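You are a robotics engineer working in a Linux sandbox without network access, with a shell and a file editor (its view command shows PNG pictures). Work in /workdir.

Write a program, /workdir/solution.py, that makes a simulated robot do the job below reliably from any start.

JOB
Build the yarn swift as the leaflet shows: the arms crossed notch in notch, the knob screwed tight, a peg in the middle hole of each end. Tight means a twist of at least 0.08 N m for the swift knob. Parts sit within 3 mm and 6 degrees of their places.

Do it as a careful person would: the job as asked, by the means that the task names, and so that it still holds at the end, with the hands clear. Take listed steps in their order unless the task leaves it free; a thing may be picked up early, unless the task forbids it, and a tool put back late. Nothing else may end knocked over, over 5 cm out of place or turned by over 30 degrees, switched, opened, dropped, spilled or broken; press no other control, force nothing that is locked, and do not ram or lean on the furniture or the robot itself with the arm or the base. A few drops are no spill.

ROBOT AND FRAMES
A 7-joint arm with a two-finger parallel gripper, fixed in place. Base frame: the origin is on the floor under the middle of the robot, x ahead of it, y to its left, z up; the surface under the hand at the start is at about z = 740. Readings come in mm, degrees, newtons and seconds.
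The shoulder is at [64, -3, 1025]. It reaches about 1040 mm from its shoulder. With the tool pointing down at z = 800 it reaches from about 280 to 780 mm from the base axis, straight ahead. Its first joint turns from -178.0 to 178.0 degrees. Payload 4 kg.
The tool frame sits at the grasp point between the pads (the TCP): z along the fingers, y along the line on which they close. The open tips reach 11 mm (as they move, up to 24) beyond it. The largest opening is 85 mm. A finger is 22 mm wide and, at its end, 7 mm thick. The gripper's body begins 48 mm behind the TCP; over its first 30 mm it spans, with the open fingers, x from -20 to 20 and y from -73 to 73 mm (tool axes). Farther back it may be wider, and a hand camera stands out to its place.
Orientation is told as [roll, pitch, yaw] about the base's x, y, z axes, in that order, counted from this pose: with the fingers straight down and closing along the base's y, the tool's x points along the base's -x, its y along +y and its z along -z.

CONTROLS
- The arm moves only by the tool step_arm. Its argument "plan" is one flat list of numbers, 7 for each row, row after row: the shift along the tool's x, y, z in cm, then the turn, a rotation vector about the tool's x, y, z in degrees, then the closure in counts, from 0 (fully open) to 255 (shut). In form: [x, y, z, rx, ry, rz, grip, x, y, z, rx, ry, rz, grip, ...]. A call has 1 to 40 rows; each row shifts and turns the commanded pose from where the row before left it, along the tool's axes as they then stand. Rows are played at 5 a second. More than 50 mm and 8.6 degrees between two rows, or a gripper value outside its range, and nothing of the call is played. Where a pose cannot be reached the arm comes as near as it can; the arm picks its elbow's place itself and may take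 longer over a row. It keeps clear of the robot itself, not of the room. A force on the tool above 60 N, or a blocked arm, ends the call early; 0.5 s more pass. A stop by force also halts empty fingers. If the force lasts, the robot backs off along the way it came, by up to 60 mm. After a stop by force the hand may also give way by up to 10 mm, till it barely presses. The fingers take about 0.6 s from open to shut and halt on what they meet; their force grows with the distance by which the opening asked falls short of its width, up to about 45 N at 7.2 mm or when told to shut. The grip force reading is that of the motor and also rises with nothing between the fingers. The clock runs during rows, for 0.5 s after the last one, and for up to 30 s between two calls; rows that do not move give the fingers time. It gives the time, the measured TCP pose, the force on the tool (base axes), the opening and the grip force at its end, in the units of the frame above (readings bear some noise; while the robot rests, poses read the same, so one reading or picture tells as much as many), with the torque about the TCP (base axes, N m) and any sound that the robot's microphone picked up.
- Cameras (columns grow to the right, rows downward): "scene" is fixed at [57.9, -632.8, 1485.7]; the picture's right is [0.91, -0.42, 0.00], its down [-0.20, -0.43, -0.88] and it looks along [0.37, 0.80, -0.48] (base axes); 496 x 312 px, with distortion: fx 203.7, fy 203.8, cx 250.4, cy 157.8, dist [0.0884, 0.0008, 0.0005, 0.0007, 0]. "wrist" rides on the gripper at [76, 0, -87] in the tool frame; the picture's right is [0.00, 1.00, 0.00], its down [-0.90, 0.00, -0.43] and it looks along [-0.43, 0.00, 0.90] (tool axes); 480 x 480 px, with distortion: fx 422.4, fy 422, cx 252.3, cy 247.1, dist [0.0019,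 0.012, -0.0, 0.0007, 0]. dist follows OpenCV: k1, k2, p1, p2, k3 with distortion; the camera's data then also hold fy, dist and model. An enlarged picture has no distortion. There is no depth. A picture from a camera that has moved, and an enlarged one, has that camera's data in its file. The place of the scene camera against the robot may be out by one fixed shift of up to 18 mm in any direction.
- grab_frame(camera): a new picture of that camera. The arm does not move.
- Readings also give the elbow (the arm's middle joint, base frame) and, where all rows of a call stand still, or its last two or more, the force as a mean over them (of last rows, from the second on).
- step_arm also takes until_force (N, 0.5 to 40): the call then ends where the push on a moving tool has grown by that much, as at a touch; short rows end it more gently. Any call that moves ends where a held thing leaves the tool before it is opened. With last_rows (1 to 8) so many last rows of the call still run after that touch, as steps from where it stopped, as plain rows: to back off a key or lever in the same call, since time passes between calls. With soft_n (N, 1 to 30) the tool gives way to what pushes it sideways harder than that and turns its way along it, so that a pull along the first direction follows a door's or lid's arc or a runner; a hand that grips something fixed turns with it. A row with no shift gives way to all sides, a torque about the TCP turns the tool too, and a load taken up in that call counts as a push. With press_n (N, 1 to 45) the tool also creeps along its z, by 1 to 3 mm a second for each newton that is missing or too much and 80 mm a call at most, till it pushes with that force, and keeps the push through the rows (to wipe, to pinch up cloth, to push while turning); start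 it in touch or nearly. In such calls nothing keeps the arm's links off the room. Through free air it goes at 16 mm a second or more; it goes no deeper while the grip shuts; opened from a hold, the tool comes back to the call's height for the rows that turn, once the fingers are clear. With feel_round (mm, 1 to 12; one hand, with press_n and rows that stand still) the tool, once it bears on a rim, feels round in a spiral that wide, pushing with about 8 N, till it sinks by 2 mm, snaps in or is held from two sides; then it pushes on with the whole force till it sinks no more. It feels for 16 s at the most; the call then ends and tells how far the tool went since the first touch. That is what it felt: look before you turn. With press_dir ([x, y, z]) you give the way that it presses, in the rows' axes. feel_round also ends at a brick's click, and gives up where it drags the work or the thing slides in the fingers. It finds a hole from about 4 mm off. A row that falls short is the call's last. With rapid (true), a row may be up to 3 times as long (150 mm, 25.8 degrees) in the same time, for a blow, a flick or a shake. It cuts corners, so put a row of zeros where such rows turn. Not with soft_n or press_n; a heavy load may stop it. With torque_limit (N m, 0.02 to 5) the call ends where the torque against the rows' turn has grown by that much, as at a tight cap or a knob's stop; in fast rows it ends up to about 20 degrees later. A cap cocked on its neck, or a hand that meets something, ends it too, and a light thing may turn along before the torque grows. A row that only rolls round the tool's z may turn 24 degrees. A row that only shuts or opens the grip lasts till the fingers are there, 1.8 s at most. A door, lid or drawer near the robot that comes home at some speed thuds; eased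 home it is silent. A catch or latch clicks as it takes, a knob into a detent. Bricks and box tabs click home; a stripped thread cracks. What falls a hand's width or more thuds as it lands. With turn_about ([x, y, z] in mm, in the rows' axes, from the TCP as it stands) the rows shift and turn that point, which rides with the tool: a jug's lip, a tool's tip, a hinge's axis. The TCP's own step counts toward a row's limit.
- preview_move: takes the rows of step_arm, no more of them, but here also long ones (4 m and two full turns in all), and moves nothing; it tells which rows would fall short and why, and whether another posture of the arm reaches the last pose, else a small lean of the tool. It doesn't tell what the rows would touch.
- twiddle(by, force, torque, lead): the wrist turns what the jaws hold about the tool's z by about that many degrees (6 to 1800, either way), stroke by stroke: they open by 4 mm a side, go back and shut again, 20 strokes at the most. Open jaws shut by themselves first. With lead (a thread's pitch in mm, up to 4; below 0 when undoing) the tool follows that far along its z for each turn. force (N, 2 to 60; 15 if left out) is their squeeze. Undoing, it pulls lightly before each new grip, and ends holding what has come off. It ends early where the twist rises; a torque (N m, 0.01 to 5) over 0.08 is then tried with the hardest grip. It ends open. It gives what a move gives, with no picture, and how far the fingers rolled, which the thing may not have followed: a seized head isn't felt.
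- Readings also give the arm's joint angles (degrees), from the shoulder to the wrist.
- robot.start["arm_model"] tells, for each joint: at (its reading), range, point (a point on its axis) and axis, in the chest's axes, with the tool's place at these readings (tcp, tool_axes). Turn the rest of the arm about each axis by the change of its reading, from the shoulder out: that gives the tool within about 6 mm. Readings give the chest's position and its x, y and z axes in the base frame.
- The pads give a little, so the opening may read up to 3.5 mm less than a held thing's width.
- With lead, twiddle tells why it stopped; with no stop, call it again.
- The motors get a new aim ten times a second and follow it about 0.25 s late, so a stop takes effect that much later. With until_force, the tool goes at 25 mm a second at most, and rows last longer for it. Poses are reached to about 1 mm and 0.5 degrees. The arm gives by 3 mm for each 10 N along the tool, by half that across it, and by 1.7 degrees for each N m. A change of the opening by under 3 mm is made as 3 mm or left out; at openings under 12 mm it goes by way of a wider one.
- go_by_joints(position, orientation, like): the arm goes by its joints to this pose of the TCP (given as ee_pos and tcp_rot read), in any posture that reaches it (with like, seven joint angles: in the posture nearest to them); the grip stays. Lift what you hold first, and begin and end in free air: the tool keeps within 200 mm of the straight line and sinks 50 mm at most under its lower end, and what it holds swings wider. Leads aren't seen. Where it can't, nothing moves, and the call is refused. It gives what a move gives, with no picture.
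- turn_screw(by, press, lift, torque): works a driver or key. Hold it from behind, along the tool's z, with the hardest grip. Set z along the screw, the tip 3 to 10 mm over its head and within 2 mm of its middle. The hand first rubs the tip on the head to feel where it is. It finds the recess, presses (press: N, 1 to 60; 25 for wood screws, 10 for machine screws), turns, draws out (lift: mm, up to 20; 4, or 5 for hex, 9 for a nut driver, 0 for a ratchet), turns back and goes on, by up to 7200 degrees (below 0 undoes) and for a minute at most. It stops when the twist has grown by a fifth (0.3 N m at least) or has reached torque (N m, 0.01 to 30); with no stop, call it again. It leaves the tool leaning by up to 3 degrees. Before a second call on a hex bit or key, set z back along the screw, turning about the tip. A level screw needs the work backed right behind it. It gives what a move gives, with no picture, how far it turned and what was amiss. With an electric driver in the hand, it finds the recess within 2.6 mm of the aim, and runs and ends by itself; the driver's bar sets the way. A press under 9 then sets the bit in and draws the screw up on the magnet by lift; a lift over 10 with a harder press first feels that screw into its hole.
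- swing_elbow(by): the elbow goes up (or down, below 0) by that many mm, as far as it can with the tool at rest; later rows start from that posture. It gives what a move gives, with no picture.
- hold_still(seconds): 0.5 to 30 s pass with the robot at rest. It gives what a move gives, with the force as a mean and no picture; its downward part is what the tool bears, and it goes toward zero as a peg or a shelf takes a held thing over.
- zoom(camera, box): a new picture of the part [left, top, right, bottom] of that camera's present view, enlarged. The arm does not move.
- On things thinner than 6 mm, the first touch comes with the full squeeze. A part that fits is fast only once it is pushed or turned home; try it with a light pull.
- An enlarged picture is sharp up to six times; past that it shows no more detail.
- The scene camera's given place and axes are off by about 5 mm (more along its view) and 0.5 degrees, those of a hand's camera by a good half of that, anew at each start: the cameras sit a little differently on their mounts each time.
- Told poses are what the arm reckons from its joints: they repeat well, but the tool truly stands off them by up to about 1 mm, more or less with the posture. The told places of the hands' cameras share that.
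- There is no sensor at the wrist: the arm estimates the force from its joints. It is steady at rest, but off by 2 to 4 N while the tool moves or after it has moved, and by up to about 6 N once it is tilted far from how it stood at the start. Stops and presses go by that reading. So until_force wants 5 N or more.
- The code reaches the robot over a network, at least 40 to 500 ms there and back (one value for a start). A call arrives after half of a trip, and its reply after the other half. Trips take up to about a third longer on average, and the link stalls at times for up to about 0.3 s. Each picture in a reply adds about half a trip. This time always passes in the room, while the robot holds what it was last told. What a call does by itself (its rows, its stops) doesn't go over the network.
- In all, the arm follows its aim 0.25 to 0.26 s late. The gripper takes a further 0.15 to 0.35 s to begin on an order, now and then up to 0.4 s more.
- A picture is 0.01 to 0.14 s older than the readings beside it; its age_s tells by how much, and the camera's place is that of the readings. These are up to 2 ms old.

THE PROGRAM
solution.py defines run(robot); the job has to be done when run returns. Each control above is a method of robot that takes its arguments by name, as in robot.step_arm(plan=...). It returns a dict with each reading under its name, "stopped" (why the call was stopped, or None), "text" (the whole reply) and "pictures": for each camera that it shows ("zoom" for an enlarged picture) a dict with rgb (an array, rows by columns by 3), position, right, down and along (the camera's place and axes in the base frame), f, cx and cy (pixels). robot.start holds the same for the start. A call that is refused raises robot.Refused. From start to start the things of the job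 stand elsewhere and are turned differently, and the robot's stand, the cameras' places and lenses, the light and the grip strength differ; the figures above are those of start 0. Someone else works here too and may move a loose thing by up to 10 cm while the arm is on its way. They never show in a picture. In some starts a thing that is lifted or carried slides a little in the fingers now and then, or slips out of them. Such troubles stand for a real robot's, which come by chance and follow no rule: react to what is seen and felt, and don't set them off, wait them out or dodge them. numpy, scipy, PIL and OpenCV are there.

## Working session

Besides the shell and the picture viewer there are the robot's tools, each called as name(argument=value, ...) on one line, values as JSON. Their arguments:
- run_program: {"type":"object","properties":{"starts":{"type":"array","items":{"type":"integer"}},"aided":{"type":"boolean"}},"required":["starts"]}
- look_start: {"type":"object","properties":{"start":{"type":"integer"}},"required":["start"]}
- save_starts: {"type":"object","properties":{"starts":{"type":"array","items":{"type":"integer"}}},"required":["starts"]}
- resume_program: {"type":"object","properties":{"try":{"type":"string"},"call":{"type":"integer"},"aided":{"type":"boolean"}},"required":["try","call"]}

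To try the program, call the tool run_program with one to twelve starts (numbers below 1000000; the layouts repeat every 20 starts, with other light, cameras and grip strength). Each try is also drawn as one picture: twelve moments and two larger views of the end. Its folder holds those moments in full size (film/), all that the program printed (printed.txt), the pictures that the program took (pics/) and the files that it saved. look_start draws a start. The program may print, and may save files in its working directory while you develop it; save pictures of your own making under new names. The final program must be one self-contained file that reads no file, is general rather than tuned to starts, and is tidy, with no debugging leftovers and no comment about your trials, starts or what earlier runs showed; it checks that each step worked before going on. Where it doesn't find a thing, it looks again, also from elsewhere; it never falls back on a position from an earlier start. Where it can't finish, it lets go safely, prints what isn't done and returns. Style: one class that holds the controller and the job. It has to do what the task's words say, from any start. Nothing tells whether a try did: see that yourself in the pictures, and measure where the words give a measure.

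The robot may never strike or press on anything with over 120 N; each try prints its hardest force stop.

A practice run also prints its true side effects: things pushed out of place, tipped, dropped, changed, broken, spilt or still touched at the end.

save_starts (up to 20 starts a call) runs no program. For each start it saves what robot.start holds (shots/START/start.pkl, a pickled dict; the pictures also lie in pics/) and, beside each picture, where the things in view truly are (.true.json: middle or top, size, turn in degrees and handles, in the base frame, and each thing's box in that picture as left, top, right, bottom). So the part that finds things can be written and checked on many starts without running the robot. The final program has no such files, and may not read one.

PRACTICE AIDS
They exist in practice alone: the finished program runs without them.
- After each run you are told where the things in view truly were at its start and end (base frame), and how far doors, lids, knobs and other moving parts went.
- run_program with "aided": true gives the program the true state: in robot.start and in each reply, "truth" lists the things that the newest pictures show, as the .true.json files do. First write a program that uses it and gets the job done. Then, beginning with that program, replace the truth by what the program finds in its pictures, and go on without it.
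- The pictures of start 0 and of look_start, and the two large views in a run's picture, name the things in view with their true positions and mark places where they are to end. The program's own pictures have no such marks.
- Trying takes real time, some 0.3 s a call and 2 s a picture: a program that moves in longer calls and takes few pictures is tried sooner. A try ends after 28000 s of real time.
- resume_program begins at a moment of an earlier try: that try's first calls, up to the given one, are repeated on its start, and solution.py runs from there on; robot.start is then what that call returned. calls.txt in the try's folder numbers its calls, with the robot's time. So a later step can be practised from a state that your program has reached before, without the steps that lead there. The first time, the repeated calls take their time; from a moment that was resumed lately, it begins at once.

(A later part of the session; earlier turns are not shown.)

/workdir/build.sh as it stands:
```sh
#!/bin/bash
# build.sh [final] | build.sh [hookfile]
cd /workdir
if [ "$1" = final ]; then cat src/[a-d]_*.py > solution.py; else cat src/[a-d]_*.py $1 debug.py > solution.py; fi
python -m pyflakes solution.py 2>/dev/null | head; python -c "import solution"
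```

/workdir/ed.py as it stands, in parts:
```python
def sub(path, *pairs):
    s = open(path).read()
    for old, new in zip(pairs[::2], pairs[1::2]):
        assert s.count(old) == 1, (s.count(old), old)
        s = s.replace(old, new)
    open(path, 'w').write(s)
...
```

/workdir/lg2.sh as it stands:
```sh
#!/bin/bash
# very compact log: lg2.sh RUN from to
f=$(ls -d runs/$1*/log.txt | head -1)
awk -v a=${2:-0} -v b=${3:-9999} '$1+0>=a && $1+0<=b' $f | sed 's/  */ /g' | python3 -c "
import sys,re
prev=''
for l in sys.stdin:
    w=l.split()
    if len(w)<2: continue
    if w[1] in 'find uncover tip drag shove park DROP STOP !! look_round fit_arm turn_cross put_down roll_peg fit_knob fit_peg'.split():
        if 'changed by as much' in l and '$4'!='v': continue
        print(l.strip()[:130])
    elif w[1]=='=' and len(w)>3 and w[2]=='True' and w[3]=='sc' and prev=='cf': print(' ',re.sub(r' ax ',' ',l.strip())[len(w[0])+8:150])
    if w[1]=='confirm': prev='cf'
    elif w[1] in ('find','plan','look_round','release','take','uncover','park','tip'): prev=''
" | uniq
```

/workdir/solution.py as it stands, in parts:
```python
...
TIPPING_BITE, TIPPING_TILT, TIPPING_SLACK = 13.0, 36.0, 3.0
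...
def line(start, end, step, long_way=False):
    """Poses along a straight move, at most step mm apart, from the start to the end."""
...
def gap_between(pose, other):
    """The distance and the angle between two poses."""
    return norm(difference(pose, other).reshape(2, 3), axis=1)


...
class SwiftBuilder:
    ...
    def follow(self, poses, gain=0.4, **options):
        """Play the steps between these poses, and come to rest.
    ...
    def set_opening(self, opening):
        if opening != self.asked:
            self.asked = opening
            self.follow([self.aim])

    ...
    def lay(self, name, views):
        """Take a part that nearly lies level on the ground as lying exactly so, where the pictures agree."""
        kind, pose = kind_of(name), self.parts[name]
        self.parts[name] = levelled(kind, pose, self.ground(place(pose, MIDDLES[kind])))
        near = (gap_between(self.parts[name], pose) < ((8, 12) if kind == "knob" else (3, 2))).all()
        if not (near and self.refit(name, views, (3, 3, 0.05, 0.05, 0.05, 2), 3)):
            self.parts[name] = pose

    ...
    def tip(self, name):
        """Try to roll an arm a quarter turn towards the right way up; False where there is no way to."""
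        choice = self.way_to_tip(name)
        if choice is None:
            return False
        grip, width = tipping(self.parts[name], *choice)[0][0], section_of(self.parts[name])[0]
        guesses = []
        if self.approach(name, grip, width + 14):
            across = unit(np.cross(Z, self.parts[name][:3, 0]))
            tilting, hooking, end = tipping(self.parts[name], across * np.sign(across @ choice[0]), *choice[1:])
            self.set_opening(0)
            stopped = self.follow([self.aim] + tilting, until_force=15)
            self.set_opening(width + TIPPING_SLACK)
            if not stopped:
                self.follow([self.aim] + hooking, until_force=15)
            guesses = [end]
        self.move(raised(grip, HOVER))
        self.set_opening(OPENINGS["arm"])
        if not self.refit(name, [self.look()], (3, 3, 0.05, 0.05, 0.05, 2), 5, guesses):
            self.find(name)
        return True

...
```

```bash
cd /workdir; d=runs/084_start308; ls $d; awk '$1+0>=335 && $1+0<=360' $d/log.txt | cut -c1-200 | head -60; tail -5 $d/calls.txt | cut -c1-200; grep -n "35[4-8]\.[0-9]" $d/calls.txt | cut -c1-300 | head
```

```text
calls.txt
film
film.png
log.txt
pics
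printed.txt
solution.py
views.pkl
 345.6     LOOK 43 <362.0 209.5 855.5|134.8 0.0 0.2> 
 345.6     refit lower arm . . 4 .
 345.6       = True sc 0.69 n 44 [385.36 187.47 761.36] ax [-40.68 -40.36   0.  ] h 134.8 err [-0.6 -0.5 -0.6] tilt 90 yaw -45.0
 345.6     settle <362.8 210.2 817.2|134.8 -0.0 0.0>
 349.0       = None [-0.03  0.22  0.37 -0.15  0.13  0.13] F [-1.2, 0.2, -0.3]
 349.0     feel_to <362.8 210.2 791.2|134.8 -0.0 0.0>
 351.0       = True [-0.53  0.22 -0.03  0.28 -0.01  0.12] F [-1.0, 0.9, -0.2]
 351.0     LOOK 44 <362.3 210.4 791.2|134.9 -0.2 -0.2> 
 351.0     refit lower arm . . 4 .
 351.0       = True sc 0.70 n 28 [385.14 187.98 761.39] ax [-40.62 -40.41  -0.  ] h 134.9 err [-0.9 -0.  -0.6] tilt 90 yaw -45.0
 351.0     settle <362.6 210.7 785.3|134.9 -0.0 -0.0> .
 353.1       = None [-0.07  0.03  0.24 -0.08  0.2   0.05] F [-1.7, 1.7, 1.1]
 357.8    !! tip Refused('row 1 steps farther than a row can; nothing moved') Traceback (most recent call last):
 357.8  let_go
 359.1   unwind
402 1062.1 s step_arm
403 1063.4 s step_arm
404 1064.7 s step_arm
405 1066.3 s step_arm
406 1066.3 s grab_frame
132:132 354.4 s step_arm
133:133 356.5 s step_arm
134:134 357.8 s step_arm
```

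```bash
cd /workdir; ./lg2.sh 084_start308 200 1100 | cut -c1-140 | head -80; cat src/c_arm.py; cat debug.py | head -80
```

```text
205.7 find lower arm
  sc 0.79 n 128 [386.16 187.04 761.5 ] [-40.53 -40.42 -2.63] h 134.9 err [-0.8 0. -0.5] tilt 90 yaw -45.0
224.1 tip lower arm
224.1 park lower arm
281.1 put_down
299.9 find lower arm
  sc 0.87 n 128 [384.91 186.97 761.34] [-40.76 -40.27 -0. ] h 134.7 err [-1.1 -1. -0.7] tilt 90 yaw -45.0
320.2 tip lower arm
357.8 !! tip Refused('row 1 steps farther than a row can; nothing moved') Traceback (most recent call last):
370.4 look_round
379.2 find lower arm
  sc 0.73 n 127 [386.06 186.95 761.76] [-41.1 -39.77 -3.47] h 134.1 err [-0.9 -0. -0.2] tilt 90 yaw -46.0
400.2 fit_arm lower arm
400.2 tip lower arm
400.2 park lower arm
464.5 put_down
483.7 find lower arm
  sc 0.79 n 127 [385.43 188.51 761.92] [-40.47 -40.5 -2.15] h 135.0 err [-0.6 -0.5 -0.1] tilt 90 yaw -45.0
505.7 tip lower arm
505.7 park lower arm
543.6 put_down
561.8 find lower arm
  sc 0.78 n 128 [385.15 187.9 761.83] [-40.62 -40.33 -2.66] h 134.8 err [ 0.1 -0.1 -0.2] tilt 90 yaw -45.0
585.2 tip lower arm
585.2 park lower arm
624.3 put_down
642.0 find lower arm
  sc 0.84 n 126 [384.49 187.28 761.62] [-40.48 -40.5 -2.25] h 135.0 err [-0.5 -0.7 -0.4] tilt 90 yaw -45.0
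665.0 tip lower arm
665.0 park lower arm
705.4 put_down
722.6 find lower arm
  sc 0.80 n 128 [383.73 188.33 762.14] [-40.64 -40.33 -2.3 ] h 134.8 err [-0.3 0.3 0.1] tilt 90 yaw -45.0
744.6 tip lower arm
744.6 park lower arm
782.6 STOP stopped in row 7: the held thing left the tool None [361.0, 209.8, 812.1] [-1.7, 1.2, -0.4]
782.6 !! feel_to RuntimeError('the lower arm slipped out of the fingers')
794.4 look_round
803.1 find lower arm
  sc 0.83 n 128 [382.39 189.02 761.34] [-40.67 -40.36 0. ] h 134.8 err [-1.6 0. -0.7] tilt 90 yaw -45.0
820.2 fit_arm lower arm
820.2 tip lower arm
903.6 fit_arm upper arm
915.5 STOP stopped in row 6: the held thing left the tool None [377.5, 295.0, 797.8] [-1.5, 1.0, 0.0]
915.5 !! feel_to RuntimeError('the upper arm slipped out of the fingers')
925.4 look_round
934.1 find upper arm
  sc 0.95 n 364 [399.61 272.59 757.33] [ 0. -0. -57.3] h 134.8 err [-1.4 -0.4 -0.7] tilt 180 yaw -45.0
954.0 fit_arm upper arm
980.7 STOP stopped in row 17: the held thing left the tool None [400.8, 328.1, 862.2] [-1.8, 0.1, -1.0]
980.7 !! fit_arm RuntimeError('the upper arm slipped out of the fingers')
988.0 look_round
996.8 find upper arm
  sc 0.94 n 364 [417.99 257.93 757.33] [ -0. 0. -57.3] h 152.3 err [-1. -0.1 -0.7] tilt 180 yaw -27.0
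1017.7 fit_arm upper arm
1060.7 STOP stopped in row 2: it sank and bears again, or is held from two sides None [456.2, 330.4, 813.5] [-1.8, -0.3, 0.6]


# ---------------------------------------------------------------- the robot's arm

def links_of(start):
    """The shoulder's place, the lengths of the links, and joint ranges that keep off stretched postures."""
    model = start["arm_model"]
    points = np.array(model["point"] + [model["tcp"]]) + start["chest position"]
    low, high = np.array(model["range"]).T
    low[3], low[5] = 14, 6
    return SimpleNamespace(shoulder=np.r_[points[0, :2], points[1, 2]], low=low, high=high,
                           lengths=norm(points[[3, 5, 7]] - points[[1, 3, 5]], axis=1))


def posture(links, tool):
    """The joint angles, with the elbow straight up, that reach a pose; None where there are none."""
    (upper, fore, hand), along = links.lengths, tool[:3, 2]
    wrist = tool[:3, 3] - hand * along - links.shoulder
    cosine = (wrist @ wrist - upper ** 2 - fore ** 2) / (2 * upper * fore)
    if abs(cosine) > 1:
        return None
    elbow = np.arccos(cosine)
    lift = np.arccos(wrist[2] / norm(wrist)) - np.arctan2(fore * np.sin(elbow), upper + fore * cosine)
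    outward = unit(wrist * FLAT)
    forearm, sideways = outward * np.sin(lift + elbow) + Z * np.cos(lift + elbow), np.cross(Z, outward)
    twist = np.arctan2(-along @ sideways, along @ np.cross(sideways, forearm))
    hinge = sideways * np.cos(twist) + np.cross(sideways, forearm) * np.sin(twist)
    roll = np.arctan2(np.cross(hinge, tool[:3, 1]) @ along, -hinge @ tool[:3, 1])
    joints = np.degrees([np.arctan2(wrist[1], wrist[0]), lift, 0, elbow, twist,
                         np.arccos(np.clip(forearm @ along, -1, 1)), roll])
    return joints if ((joints > links.low) & (joints < links.high)).all() else None


def strain(links, tool):
    """How awkward a pose is for the arm: infinite at or near the limits of its joints."""
    joints = posture(links, tool)
    margin = -1 if joints is None else min((joints - links.low).min(), (links.high - joints).min())
    return np.inf if margin < 8 else 30 / margin + abs(joints[4]) / 60 + abs(joints[6]) / 90


def passable(links, poses):
    """Whether the arm can follow these poses without a jump in any joint."""
    joints = [posture(links, pose) for pose in poses]
    return all(angles is not None for angles in joints) and np.abs(np.diff(joints, axis=0)).max() < 50


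def line(start, end, step, long_way=False):
    """Poses along a straight move, at most step mm apart, from the start to the end."""
    first = tool_angles(start[:3, :3])
    change, shift = wrap(tool_angles(end[:3, :3]) - first), end[:3, 3] - start[:3, 3]
    change[0] -= long_way * np.copysign(360, change[0])
    count = 1 + int(max(norm(shift) / step, np.abs(change).sum() / np.clip(step / 4, 1, 8)))
    return [pose_of(start[:3, 3] + share * shift, tool_axes(*first + share * change))
            for share in np.linspace(0, 1, count + 1)]


def raised(pose, rise):
    return shifted(pose, Z * rise)


def gap_between(pose, other):
    """The distance and the angle between two poses."""
    return norm(difference(pose, other).reshape(2, 3), axis=1)


# ================================================================ development wrapper
import pickle as _pk, time as _tm, traceback as _tb
np.set_printoptions(precision=2, suppress=True, linewidth=220)
_out = open('log.txt', 'w'); _views = []; _st = {'depth': 0, 'clock': 0, 'truth': None, 'n': 0}
def _log(*a): print('%6.1f' % _st['clock'], ' ' * _st['depth'], *a, file=_out, flush=True)
def _fmt(x):
    if isinstance(x, np.ndarray) and x.shape == (4, 4): return '<%s|%s>' % (' '.join('%.1f' % v for v in x[:3, 3]), ' '.join('%.1f' % v for v in tool_angles(x[:3, :3])))
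    if isinstance(x, (str, int, float, bool, np.bool_)) or x is None: return str(x)
    return '.'
def _part(p): return '%s ax %s h %.1f' % (p[:3, 3], p[:3, 2] * 57.3, heading(p[:3, 0]))
def _truth(name, p):
    k = kind_of(name); m = place(p, MIDDLES[k])
    T = [t for t in _st['truth'] or [] if 'swift ' + k == t['name']]
    if not T: return ''
    t = min(T, key=lambda t: norm(m - t['centre']) + (5 * abs(t['tilt'] - tilt_of(p)) / 180))
    return 'err %s tilt %s yaw %s' % ((m - t['centre']).round(1), t['tilt'], t['yaw'])
def _wrap(n):
    f = getattr(SwiftBuilder, n)
    def g(self, *a, **k):
        _log(n, *[_fmt(x) for x in a]); _st['depth'] += 1
        try: r = f(self, *a, **k)
        except Exception as e:
            _st['depth'] -= 1
            if not getattr(e, '_seen', 0): _log('!!', n, repr(e), '' if isinstance(e, (RuntimeError,)) else _tb.format_exc()); e._seen = 1
            raise
        _st['depth'] -= 1
        if n in ('feel_to', 'settle'): _log('  =', r, difference(self.tool, a[0]), 'F', self.force)
        elif n == 'check_hold': _log('  in hand', self.in_hand[:3, 3], self.in_hand[:3, 2] * 57.3, 'sc %.2f' % _st['fit'].score, 'w', self.opening, _truth(self.held, self.parts[self.held]))
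        elif n == 'calibrate_camera': _log('  mount', self.mount[:3, 3], self.floor)
        elif n in ('confirm', 'refit'): _log('  =', r, 'sc %.2f n %.0f' % (_st['fit'].score, _st['fit'].amount), *([_part(self.parts[a[0]]), _truth(a[0], self.parts[a[0]])] if a[0] in self.parts else []))
        elif n == 'sight_hole':
            u = unit((r - self.parts[a[0]][:3, 3]) * FLAT); d = self.parts[self.held][:3, 3] - r
            _log('  PEG rel r %.2f t %.2f z %.2f mouth z %.2f sc %.2f' % (d @ u, d @ np.cross(Z, u), d[2], r[2] - self.floor - 58, _st['fit'].score), [min(t['tilt'], 180 - t['tilt']) for t in _st['truth'] or [] if t['name'] == 'swift arm'])
        elif r is not None: _log('  =', _fmt(r))
        return r
    setattr(SwiftBuilder, n, g)
for _n in ('survey find confirm find_pegs calibrate_camera look_round grasp plan lift release put_down park fit_arm fit_knob fit_peg start_thread tighten '
           'tip roll_peg drag shove sight_hole insert_peg lower_peg uncover turn_cross take feel_to settle check_hold refit unwind let_go').split() + globals().get('MORE', []):
    if hasattr(SwiftBuilder, _n): _wrap(_n)
_fit = fit
def fit(*a, **k):
    r = _fit(*a, **k); _st['fit'] = r; return r
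_rough = SwiftBuilder.rough_fits
def _r(self, name, views, guesses, *a, **k):
    r = _rough(self, name, views, guesses, *a, **k)
    if r: _st['fit'] = r[0]; _log('rough', name, len(views), ' '.join('%.2f' % f.score for f in r[:4]), _part(r[0].pose))
    return r
SwiftBuilder.rough_fits = _r
_note = SwiftBuilder.note
def _n2(self, reply):
    _st['clock'] = reply.get('clock', 0); _st['truth'] = reply.get('truth') or _st['truth']
    if reply.get('stopped') or reply.get('heard'): _log('STOP', (reply.get('stopped') or '').split(';')[0], reply.get('heard'), reply['ee_pos'], reply['ft_force'], reply.get('fingers rolled', ''))
    if _st['clock'] > globals().get('LIMIT', 1500): raise SystemError('too long')
    return _note(self, reply)
SwiftBuilder.note = _n2
def _look(self, point=None, width=None):
    if width is None: d = self.robot.grab_frame(camera='wrist'); p = d['pictures']['wrist']
    else:
        whole = make_view(self.robot.start["pictures"]["wrist"], self.tool, self.opening, self.mount)
        d = self.robot.zoom(camera='wrist', box=box_round(whole, point, width)); p = d['pictures']['zoom']
    _st['truth'] = d.get('truth') or _st['truth']
    _views.append(dict(picture=dict(p, rgb=None if _st.get('bare') else cv2.imencode('.png', np.uint8(p['rgb']))[1]), tool=self.tool, opening=self.opening, mount=self.mount, parts=dict(self.parts), held=self.held,
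                       in_hand=self.in_hand, truth=_st['truth'], floor=self.floor, board=self.board, block=self.block, tight=self.tight, clock=_st['clock']))
    _log('LOOK', len(_views) - 1, _fmt(self.tool), width or '')
    return make_view(p, self.tool, self.opening, self.mount)
SwiftBuilder.look = _look
def run(robot):
    try:
        if 'STATE' in globals():
            import base64
            S = _pk.loads(base64.b64decode(STATE)); st = robot.start
            st['arm_model'] = S.pop('model'); st['chest position'] = S.pop('chest')
            st["pictures"] = {**robot.grab_frame(camera="wrist")["pictures"], **robot.grab_frame(camera="scene")["pictures"]}
            b = SwiftBuilder(robot); b.__dict__.update(S); b.surveyed = b.calibrated = True
            b.asked = 0 if b.held else b.opening; b.note(st)
        else: b = SwiftBuilder(robot)
        if 'HOOK' in globals() and HOOK(b): return
        b.run()
```

```bash
cd /workdir; cp -r src src_084; cat > /tmp/e.py <<'EOF'
from ed import *
sub(J,
'''        near = (gap_between(self.parts[name], pose) < ((8, 12) if kind == "knob" else (3, 2))).all()
''',
'''        # An arm's roll shows far less well than its slope.
        slack = {"knob": (8, 12), "arm": (3, 8 if abs(pose[2, 0]) < 0.035 else 2)}.get(kind, (3, 2))
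        near = (gap_between(self.parts[name], pose) < slack).all()
''',
'''            stopped = self.follow([self.aim] + tilting, until_force=15)
            self.set_opening(width + TIPPING_SLACK)
            if not stopped:
                self.follow([self.aim] + hooking, until_force=15)
''',
'''            stopped = self.follow(line(self.aim, tilting[0], 5) + tilting[1:], until_force=15)
            self.set_opening(width + TIPPING_SLACK)
            if not stopped and gap_between(self.aim, hooking[0])[1] < 6:
                self.follow([self.aim] + hooking, until_force=15)
''')
EOF
PYTHONPATH=. python /tmp/e.py; awk 'length>120{print FILENAME": "FNR}' src/*.py; ./build.sh final; md5sum solution.py; cp solution.py final_085.py; cat src/b_vision.py
```

```text
e094b8ae657ecc60e15630bc7b6d55e9  solution.py


# ---------------------------------------------------------------- pictures

def told_mount(picture, tool):
    """The camera's pose in the tool frame, as the robot tells it."""
    left, _, right = np.linalg.svd(np.array([picture["right"], picture["down"], picture["along"]]).T)
    return inv(tool) @ pose_of(picture["position"], left @ right)


def make_view(picture, tool, opening, mount):
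    return SimpleNamespace(rgb=np.float32(picture["rgb"]), tool=tool, camera=tool @ mount, hand=hand_boxes(opening),
                           focal=np.array([picture["f"], picture.get("fy", picture["f"])]),
                           centre=np.array([picture["cx"], picture["cy"]]), dist=picture.get("dist", np.zeros(5)))


def project(view, points, camera=None):
    local = place(inv(view.camera if camera is None else camera), points)
    x, y = np.moveaxis(np.clip(local[..., :2] / np.maximum(local[..., 2:], 1), -2, 2), -1, 0)
    k1, k2, p1, p2, k3 = view.dist
    r2 = x * x + y * y
    bulge = 1 + r2 * (k1 + r2 * (k2 + r2 * k3))
    return view.centre + view.focal * np.stack([x * bulge + 2 * p1 * x * y + p2 * (r2 + 2 * x * x),
                                                y * bulge + 2 * p2 * x * y + p1 * (r2 + 2 * y * y)], axis=-1)


def sample(image, pixels):
    return cv2.remap(image, np.float32(pixels), None, cv2.INTER_CUBIC, borderMode=cv2.BORDER_REPLICATE)


def in_picture(view, pixels, margin):
    return ((pixels >= margin) & (pixels <= np.array(view.rgb.shape[1::-1]) - 1 - margin)).all(axis=-1)


def box_round(view, point, width):
    """The square part of a picture that shows so many mm round a point."""
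    size = np.array(view.rgb.shape[1::-1])
    half = np.clip(view.focal[0] * width / 2 / norm(point - view.camera[:3, 3]), size.min() / 12, size.min() / 2.5)
    middle = np.clip(project(view, point), half, size - half)
    return np.int32(np.r_[middle - half, middle + half]).tolist()


def behind_boxes(view, points, pose, boxes):
    """Which lines of sight to these points pass through one of the boxes."""
    eye, ends = place(inv(pose), view.camera[:3, 3]), place(inv(pose), points)
    ways = (ends - eye)[:, None]
    with np.errstate(divide="ignore", invalid="ignore"):
        first, second = (boxes[:, 0] - eye) / ways, (boxes[:, 1] - eye) / ways
    enter, leave = np.minimum(first, second).max(axis=-1), np.maximum(first, second).min(axis=-1)
    return ((enter < leave) & (enter > 0.05) & (enter < 1)).any(axis=1)


def hidden(view, points, others=()):
    """Which points lie behind the hand or behind other parts, given as (kind, pose)."""
    behind = behind_boxes(view, points, view.tool, view.hand)
    for kind, pose in others:
        if kind == "arm":
            behind |= behind_boxes(view, points, pose, ARM_BOXES + [[-1], [1]] * FLAT)
            continue
        eye, ends = place(inv(pose), view.camera[:3, 3]), place(inv(pose), points)
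        ways = unit(eye - ends)
        nearest = ((Z * PROFILES[kind][-1, 1] / 2 - ends) * ways).sum(axis=1)
        lengths = np.maximum(nearest[:, None] + np.linspace(-1, 1, 25) * PROFILES[kind].max() * 0.6, 3)
        behind |= distance(kind, ends[:, None] + ways[:, None] * lengths[..., None]).min(axis=1) < 1
    return behind


# ---------------------------------------------------------------- fitting outlines

def match_edges(view, kind, pose, reach, others=()):
    """Search across the part's expected outline, up to reach mm to each side, for its edges in the picture."""
    edges = outline(kind, place(inv(pose), view.camera[:3, 3]))
    points = place(pose, edges[:, :3])
    pixels = project(view, points)
    seen = in_picture(view, pixels, 4) & ~hidden(view, points, others)
    if seen.sum() < 6:
        return None
    edges, points, pixels = edges[seen], points[seen], pixels[seen]
    along = unit(project(view, points + 0.1 * edges[:, 3:6] @ pose[:3, :3].T) - pixels)
    across = along[:, ::-1] * [1, -1]
    outward = project(view, points + 0.1 * edges[:, 6:9] @ pose[:3, :3].T) - pixels
    across *= np.where((outward * across).sum(axis=1, keepdims=True) < 0, -1, 1)
    scale = view.focal[0] / norm(points - view.camera[:3, 3], axis=1)
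    span = max(2.5, reach * np.median(scale))
    blur = max(0.9, span / 7)
    offsets = np.arange(-round((span + 3 * blur) / blur * 2), round((span + 3 * blur) / blur * 2) + 1) * blur / 2
    line = pixels[:, None] + offsets[:, None] * across[:, None]
    colours = np.mean([sample(view.rgb, line + side * along[:, None]) for side in (-1.2, 0, 1.2)], axis=0)
    # Blur spreads bright over dark, except in linear light; so steps in brightness are placed there.
    gamma = 1 + 1.2 * edges[:, 10, None, None]
    colours = (np.maximum(colours, 0) + 15) ** gamma
    step = -7 * gaussian_filter1d(colours, 2, axis=1, order=1) / colours.mean(axis=1, keepdims=True) / gamma
    strength = (edges[:, 9:10] * (step @ TINTS[kind]) + edges[:, 10:11] * step.mean(axis=2)
                + edges[:, 11:12] * norm(step, axis=2) / np.sqrt(3))
    middle, low, high = strength[:, 1:-1], strength[:, :-2], strength[:, 2:]
    peaks = np.where((middle >= low) & (middle > high), middle, 0) * np.maximum(
        0, 1 - (offsets[1:-1] / (1.3 * span)) ** 2)
    pick = np.arange(len(peaks)), peaks.argmax(axis=1)
    fraction = (high - low)[pick] / np.maximum(2 * (2 * middle - low - high)[pick], 1e-6)
    offset = offsets[1:-1][pick[1]] + np.clip(fraction, -1, 1) * blur / 2
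    return SimpleNamespace(view=view, local=edges[:, :3], found=pixels + offset[:, None] * across, across=across,
                           scale=scale, weight=edges[:, 12], clarity=np.clip((peaks[pick] - 0.03) / 0.12, 0, 1))


def misfit(match, pose, camera=None):
    """How far, in mm, the matched edges lie from those of the part in this pose."""
    error = project(match.view, place(pose, match.local), camera) - match.found
    return (error * match.across).sum(axis=1) / match.scale


def fit(views, kind, guess, spread, reach, others=(), frame=None):
    """Fit a part to pictures. The spread is that of the guess: shifts and turns in a frame, by default at the part.

    Gives the pose, the share of the outline in view that the pictures bear out, and the amount in view.
    """
    frame, pose, lever = pose_of(guess[:3, 3]) if frame is None else frame, guess, np.eye(6)
    lever[:3, 3:] = np.radians(np.cross(np.eye(3), frame[:3, 3] - guess[:3, 3])).T
    prior = np.kron(np.eye(2), frame[:3, :3].T) @ lever / np.array(spread, float)[:, None]
    reaches = [reach * 0.6 ** k for k in range(8) if reach * 0.6 ** k > 1.0] + [1.0, 0.8]
    for reach in reaches:
        matches = [match for match in (match_edges(view, kind, pose, reach, others) for view in views) if match]
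        if not matches:
            return SimpleNamespace(pose=guess, score=0.0, amount=0.0, matches=[])
        errors = np.concatenate([misfit(match, pose) for match in matches])
        slopes = np.array([np.concatenate([misfit(match, nudged(pose, 0.05 * step)) for match in matches]) - errors
                           for step in np.eye(6)]).T / 0.05
        pixel = np.concatenate([1 / match.scale for match in matches])
        weight = np.concatenate([match.weight for match in matches])
        clarity = np.concatenate([match.clarity for match in matches])
        noise = np.maximum(0.25 * reach, 0.6 * pixel)
        step, offset = np.zeros(6), difference(pose, guess)
        for softness in (3, 2, 1.4, 1, 1, 1):
            strays = (errors + slopes @ step) / (softness * noise)
            trust = weight * clarity / (2 * noise * (1 + strays ** 2)) ** 2
            step = -np.linalg.solve(slopes.T @ (trust[:, None] * slopes) + prior.T @ prior,
                                    slopes.T @ (trust * errors) + prior.T @ prior @ offset)
        pose = nudged(pose, step)
    agreement = clarity * np.exp(-((errors + slopes @ step) / np.maximum(0.6, 1.6 * pixel)) ** 2)
    return SimpleNamespace(pose=pose, score=weight @ agreement / weight.sum(), amount=weight.sum(), matches=matches)


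def calibrate(sightings, mount, floor):
    """The camera's pose in the tool frame and the board's height, from level parts seen in several turns of the hand.

    Each sighting is (number of the part, its pose, matched edges).
    """
    numbers = sorted({number for number, _, _ in sightings})
    poses = {number: pose for number, pose, _ in sightings}

    def errors(values):
        moved = {number: nudged(poses[number], [x, y, values[6], 0, 0, spin])
                 for number, (x, y, spin) in zip(numbers, values[7:].reshape(-1, 3))}
        misfits = [misfit(match, moved[number], match.view.tool @ nudged(mount, values[:6]))
                   * np.sqrt(match.weight) * match.clarity for number, _, match in sightings]
        return np.concatenate(misfits)

    def residuals(values):
        soft = 0.3 * np.arcsinh(errors(values) / 0.3)
        level = floor + values[6] - TABLE - BOARD_THICKNESS
        return np.r_[soft, values[:3] / 3, values[3:6] / 0.4, level / 1.0, values[7:] / 30]

    values = least_squares(residuals, np.zeros(7 + 3 * len(numbers)), max_nfev=20).x
    return nudged(mount, values[:6]), floor + values[6]


# ---------------------------------------------------------------- searching whole pictures

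def overhead(view, centre, size, step, angle=0.0, others=()):
    """The picture as a map of the level plane through centre: log colours, where they are seen, and the places."""
    ticks = np.arange(-size / 2, size / 2, step)
    grid = centre + ticks[None, :, None] * direction(angle) + ticks[:, None, None] * direction(angle + 90)
    pixels = project(view, grid)
    coarse = grid[::4, ::4]
    covered = hidden(view, coarse.reshape(-1, 3), others).reshape(coarse.shape[:2])
    covered = cv2.dilate(np.uint8(covered), np.ones((3, 3)))
    covered = cv2.resize(covered, grid.shape[:2], interpolation=cv2.INTER_NEAREST)
    colours = np.log(np.maximum(sample(cv2.GaussianBlur(view.rgb, (0, 0), 0.7), pixels), 0) + 15)
    return colours, np.float32(in_picture(view, pixels, 2) & (covered == 0)), grid


def local_mean(field, seen, mask):
    """The mean of the seen part of a field under a mask, at each place; nan where too little is seen."""
    kernel = np.float32(mask / mask.sum())
    share = cv2.filter2D(seen, -1, kernel, borderType=cv2.BORDER_CONSTANT)
    total = cv2.filter2D(np.float32(field * seen), -1, kernel, borderType=cv2.BORDER_CONSTANT)
    return np.where(share > 0.6, total / np.maximum(share, 0.6), np.nan)


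def peaks(scores, least, count, apart):
    """The highest places of a map, at least so many cells apart, as indices."""
    scores, found = np.nan_to_num(scores, nan=-1.0), []
    while len(found) < count and scores.max() >= least:
        row, column = np.unravel_index(scores.argmax(), scores.shape)
        found.append((row, column))
        scores[max(0, row - apart):row + apart + 1, max(0, column - apart):column + apart + 1] = -1
    return found


def gaze_point(view, height):
    origin, along = view.camera[:3, 3], view.camera[:3, 2]
    return origin + along * (height - origin[2]) / along[2]


def field_of(view, height):
    """The middle and width of what a picture shows of a level plane."""
    centre = gaze_point(view, height)
    return centre, 1.5 * norm(centre - view.camera[:3, 3])


def find_blobs(view, kind, height, radius, least, others=()):
    """Middles of round patches of a part's colour."""
    step = radius / 10
    colours, seen, grid = overhead(view, *field_of(view, height), step, others=others)
    field = colours @ TINTS[kind]
    ranges = np.hypot(*np.mgrid[-16:17, -16:17])
    scores = local_mean(field, seen, ranges < 9) - local_mean(field, seen, (ranges > 12) & (ranges < 16))
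    return [grid[peak] for peak in peaks(scores, least, 3, 20)]


def turned_maps(layers, grid, spacing):
    """For each heading, the maps turned so that their rows run along it, and a function from their cells to places."""
    stack, size, step = np.float32(np.dstack(layers)), len(grid), norm(grid[0, 1] - grid[0, 0])
    for angle in np.arange(0, 180, spacing):
        warp = cv2.getRotationMatrix2D((size / 2, size / 2), angle, 1)
        back = np.r_[step * cv2.invertAffineTransform(warp), [[0, 0, 0]]]
        yield angle, cv2.warpAffine(stack, warp, (size, size)), lambda row, column: grid[0, 0] + back @ [column, row, 1]


def find_arms(view, height):
    """Middles and headings of long bars of pale wood, the clearest first. A bar may run on where it is not seen."""
    step, (centre, size) = ARM_WIDTH / 8, field_of(view, height)
    colours, seen, grid = overhead(view, centre, size + ARM_LENGTH / 2, step)
    red, green, blue = np.moveaxis(np.exp(colours), 2, 0)
    yellow = np.minimum(red, green) - blue + 1.5 * np.maximum(0, green - 250)
    wood = np.clip((yellow - np.median(yellow[seen > 0])) / 40, -0.2, 1)
    found, bars = [], []
    for angle, turned, locate in turned_maps([wood, seen], grid, 2):
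        strips = cv2.blur(turned, (5, 1))
        left, *inner, right = (np.roll(strips[..., 0], down, 0) for down in (-7, -2, 0, 2, 7))
        ridge = (np.min(inner, axis=0) - 0.35 * (left + right) - 0.2) * strips[..., 1]
        scores = cv2.blur(ridge, (round(ARM_LENGTH / step), 3), borderType=cv2.BORDER_CONSTANT)
        found += [(scores[row].max(), locate(row, scores[row].argmax()), angle)
                  for row, _ in peaks(scores.max(axis=1, keepdims=True), 0.04, 3, 4)]
    for _, middle, angle in sorted(found, key=lambda bar: -bar[0]):
        spine = middle + np.linspace(-0.5, 0.5, 21)[:, None] * ARM_LENGTH * direction(angle)
        if all(np.mean(np.abs((spine - other) @ direction(way + 90)) < ARM_WIDTH / 2) < 0.25 for other, way in bars):
            bars.append((middle, angle))
    return bars[:3]


def find_lying_pegs(view, height, others):
    """Middles and headings of short bars of the pegs' colour, the clearest first."""
    length, width = PEG_LENGTH - 10, 2 * PEG_RADIUS
    colours, seen, grid = overhead(view, *field_of(view, height), width / 8, others=others)
    tint, cells = colours @ TINTS["peg"], round(8 * length / width)
    wood = np.clip(tint - np.median(tint[seen > 0]), -0.1, 0.5)
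    found, bars = [], []
    for angle, turned, locate in turned_maps([wood * seen, seen], grid, np.degrees(0.5 * width / length)):
        def mean(long, wide, down=0, right=0):
            sums = np.roll(cv2.blur(turned, (long, wide), borderType=cv2.BORDER_CONSTANT), (down, right), (0, 1))
            return np.where(sums[..., 1] > 0.5, sums[..., 0] / np.maximum(sums[..., 1], 0.5), np.nan)

        ends = np.fmax(mean(5, 7, right=cells // 2 + 4), mean(5, 7, right=-cells // 2 - 4))
        scores = mean(cells, 7) - np.fmax(mean(cells, 3, 7), mean(cells, 3, -7)) - 0.15 * np.nan_to_num(ends)
        found += [(scores[peak], locate(*peak), angle) for peak in peaks(scores, 0.08, 5, 8)]
    for _, middle, angle in sorted(found, key=lambda bar: -bar[0]):
        if all(abs((middle - other) @ direction(way + 90)) > width or abs((middle - other) @ direction(way)) > length
               or abs(wrap(2 * (angle - way))) > 40 for other, way in bars):
            bars.append((middle, angle))
    return bars[:4]


def find_heads(views, centre, size):
    """Places where the round heads of standing pegs show in all the views; centre is at the height of their tops."""
    step = 0.6
    rows, columns = np.mgrid[-20:21, -20:21] * step
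    doubled = 2 * np.arctan2(rows, columns)
    scores = []
    for view, (radius, depth) in product(views, ((6, 0), (9, 4))):
        colours, seen, grid = overhead(view, centre - Z * depth, size, step)
        smooth = cv2.GaussianBlur(colours, (0, 0), 1)
        gx, gy = (cv2.Sobel(smooth, -1, *order, scale=1 / 8) for order in ((1, 0), (0, 1)))
        limit = seen / ((gx * gx + gy * gy).sum(axis=2) + 0.03 ** 2)
        band = np.exp(-((np.hypot(rows, columns) - radius) / 0.8) ** 2)
        scores.append(sum(cv2.filter2D(np.float32(field.sum(axis=2) * limit), -1, band * wave / band.sum())
                          for field, wave in ((gx * gx - gy * gy, np.cos(doubled)), (2 * gx * gy, np.sin(doubled)))))
    return [grid[peak] * FLAT + Z * centre[2] for peak in peaks(np.mean(scores, axis=0), 0.15, 6, 30)]


def find_rod(views, centre, others):
    """The pose of the rod of a peg's size and colour that stands out most near a point, the known pegs aside.

    The search is by breeding: the best rods so far are scattered anew, and less widely each time.
    """
    fields = [np.float32(cv2.GaussianBlur(np.log(view.rgb + 15), (0, 0), 2.5) @ TINTS["peg"]) for view in views]
    for (view, field), pose in product(zip(views, fields), [pose for kind, pose in others if kind == "peg"]):
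        ends = np.int32(project(view, place(pose, [Z * 6, Z * (PEG_LENGTH - 6)]))).tolist()
        cv2.line(field, *ends, float(np.median(field)), int(19 * view.focal[0] / norm(centre - view.camera[:3, 3])))
    stations, weights = np.array([-60, *np.linspace(-45, 45, 9), 60]), np.array([-1] + [1] * 9 + [-1])
    chance, middles, axes = np.random.default_rng(0), centre[None], np.zeros((1, 3))
    for spread in 22 * 0.7 ** np.arange(10):
        parents = chance.integers(len(middles), size=3000)
        middles = middles[parents] + chance.normal(0, spread, (3000, 3))
        axes = unit(axes[parents] + chance.normal(0, spread / 45, (3000, 3)))
        spines, scores = middles[:, None] + stations[:, None] * axes[:, None], 0
        for view, field in zip(views, fields):
            side = unit(np.cross(axes, middles - view.camera[:3, 3]))[:, None]
            left, *inner, right = (sample(field, project(view, spines + offset * side)) for offset in (-12, -4, 4, 12))
            scores += np.clip(np.mean(inner, axis=0) - np.maximum(left, right), -0.02, 0.25) @ weights
        best = np.argsort(-scores)[:40]
        middles, axes = middles[best], axes[best]
    return pose_of(middles[0] - axes[0] * PEG_LENGTH / 2, swing(Z, axes[0]))


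def find_tumbled_peg(views, centre, others):
    """The pose of a peg that leans anyhow near a point: the best of many fits, each begun near the last best."""
    chance, middle = np.random.default_rng(0), pose_of(MIDDLES["peg"])
    pose, score = find_rod(views, centre, others), 0
    for attempt in range(60):
        step = chance.normal(0, (2, 2, 2, 4, 4, 4))
        step[:3] += chance.normal(0, 9) * views[attempt % 2].camera[:3, 2] + chance.normal(0, 4) * pose[:3, 2]
        guess = lookalikes("peg", nudged(pose @ middle, step * (attempt > 1)) @ inv(middle))[attempt % 3 == 1]
        found = fit(views, "peg", guess, np.full(6, 6), 5, others)
        if found.score > score and found.amount > 140:
            pose, score = found.pose, found.score
        if score > SURE_FIT or score < FAIR_FIT + attempt / 300 and attempt > 10:
            break
    return pose
```

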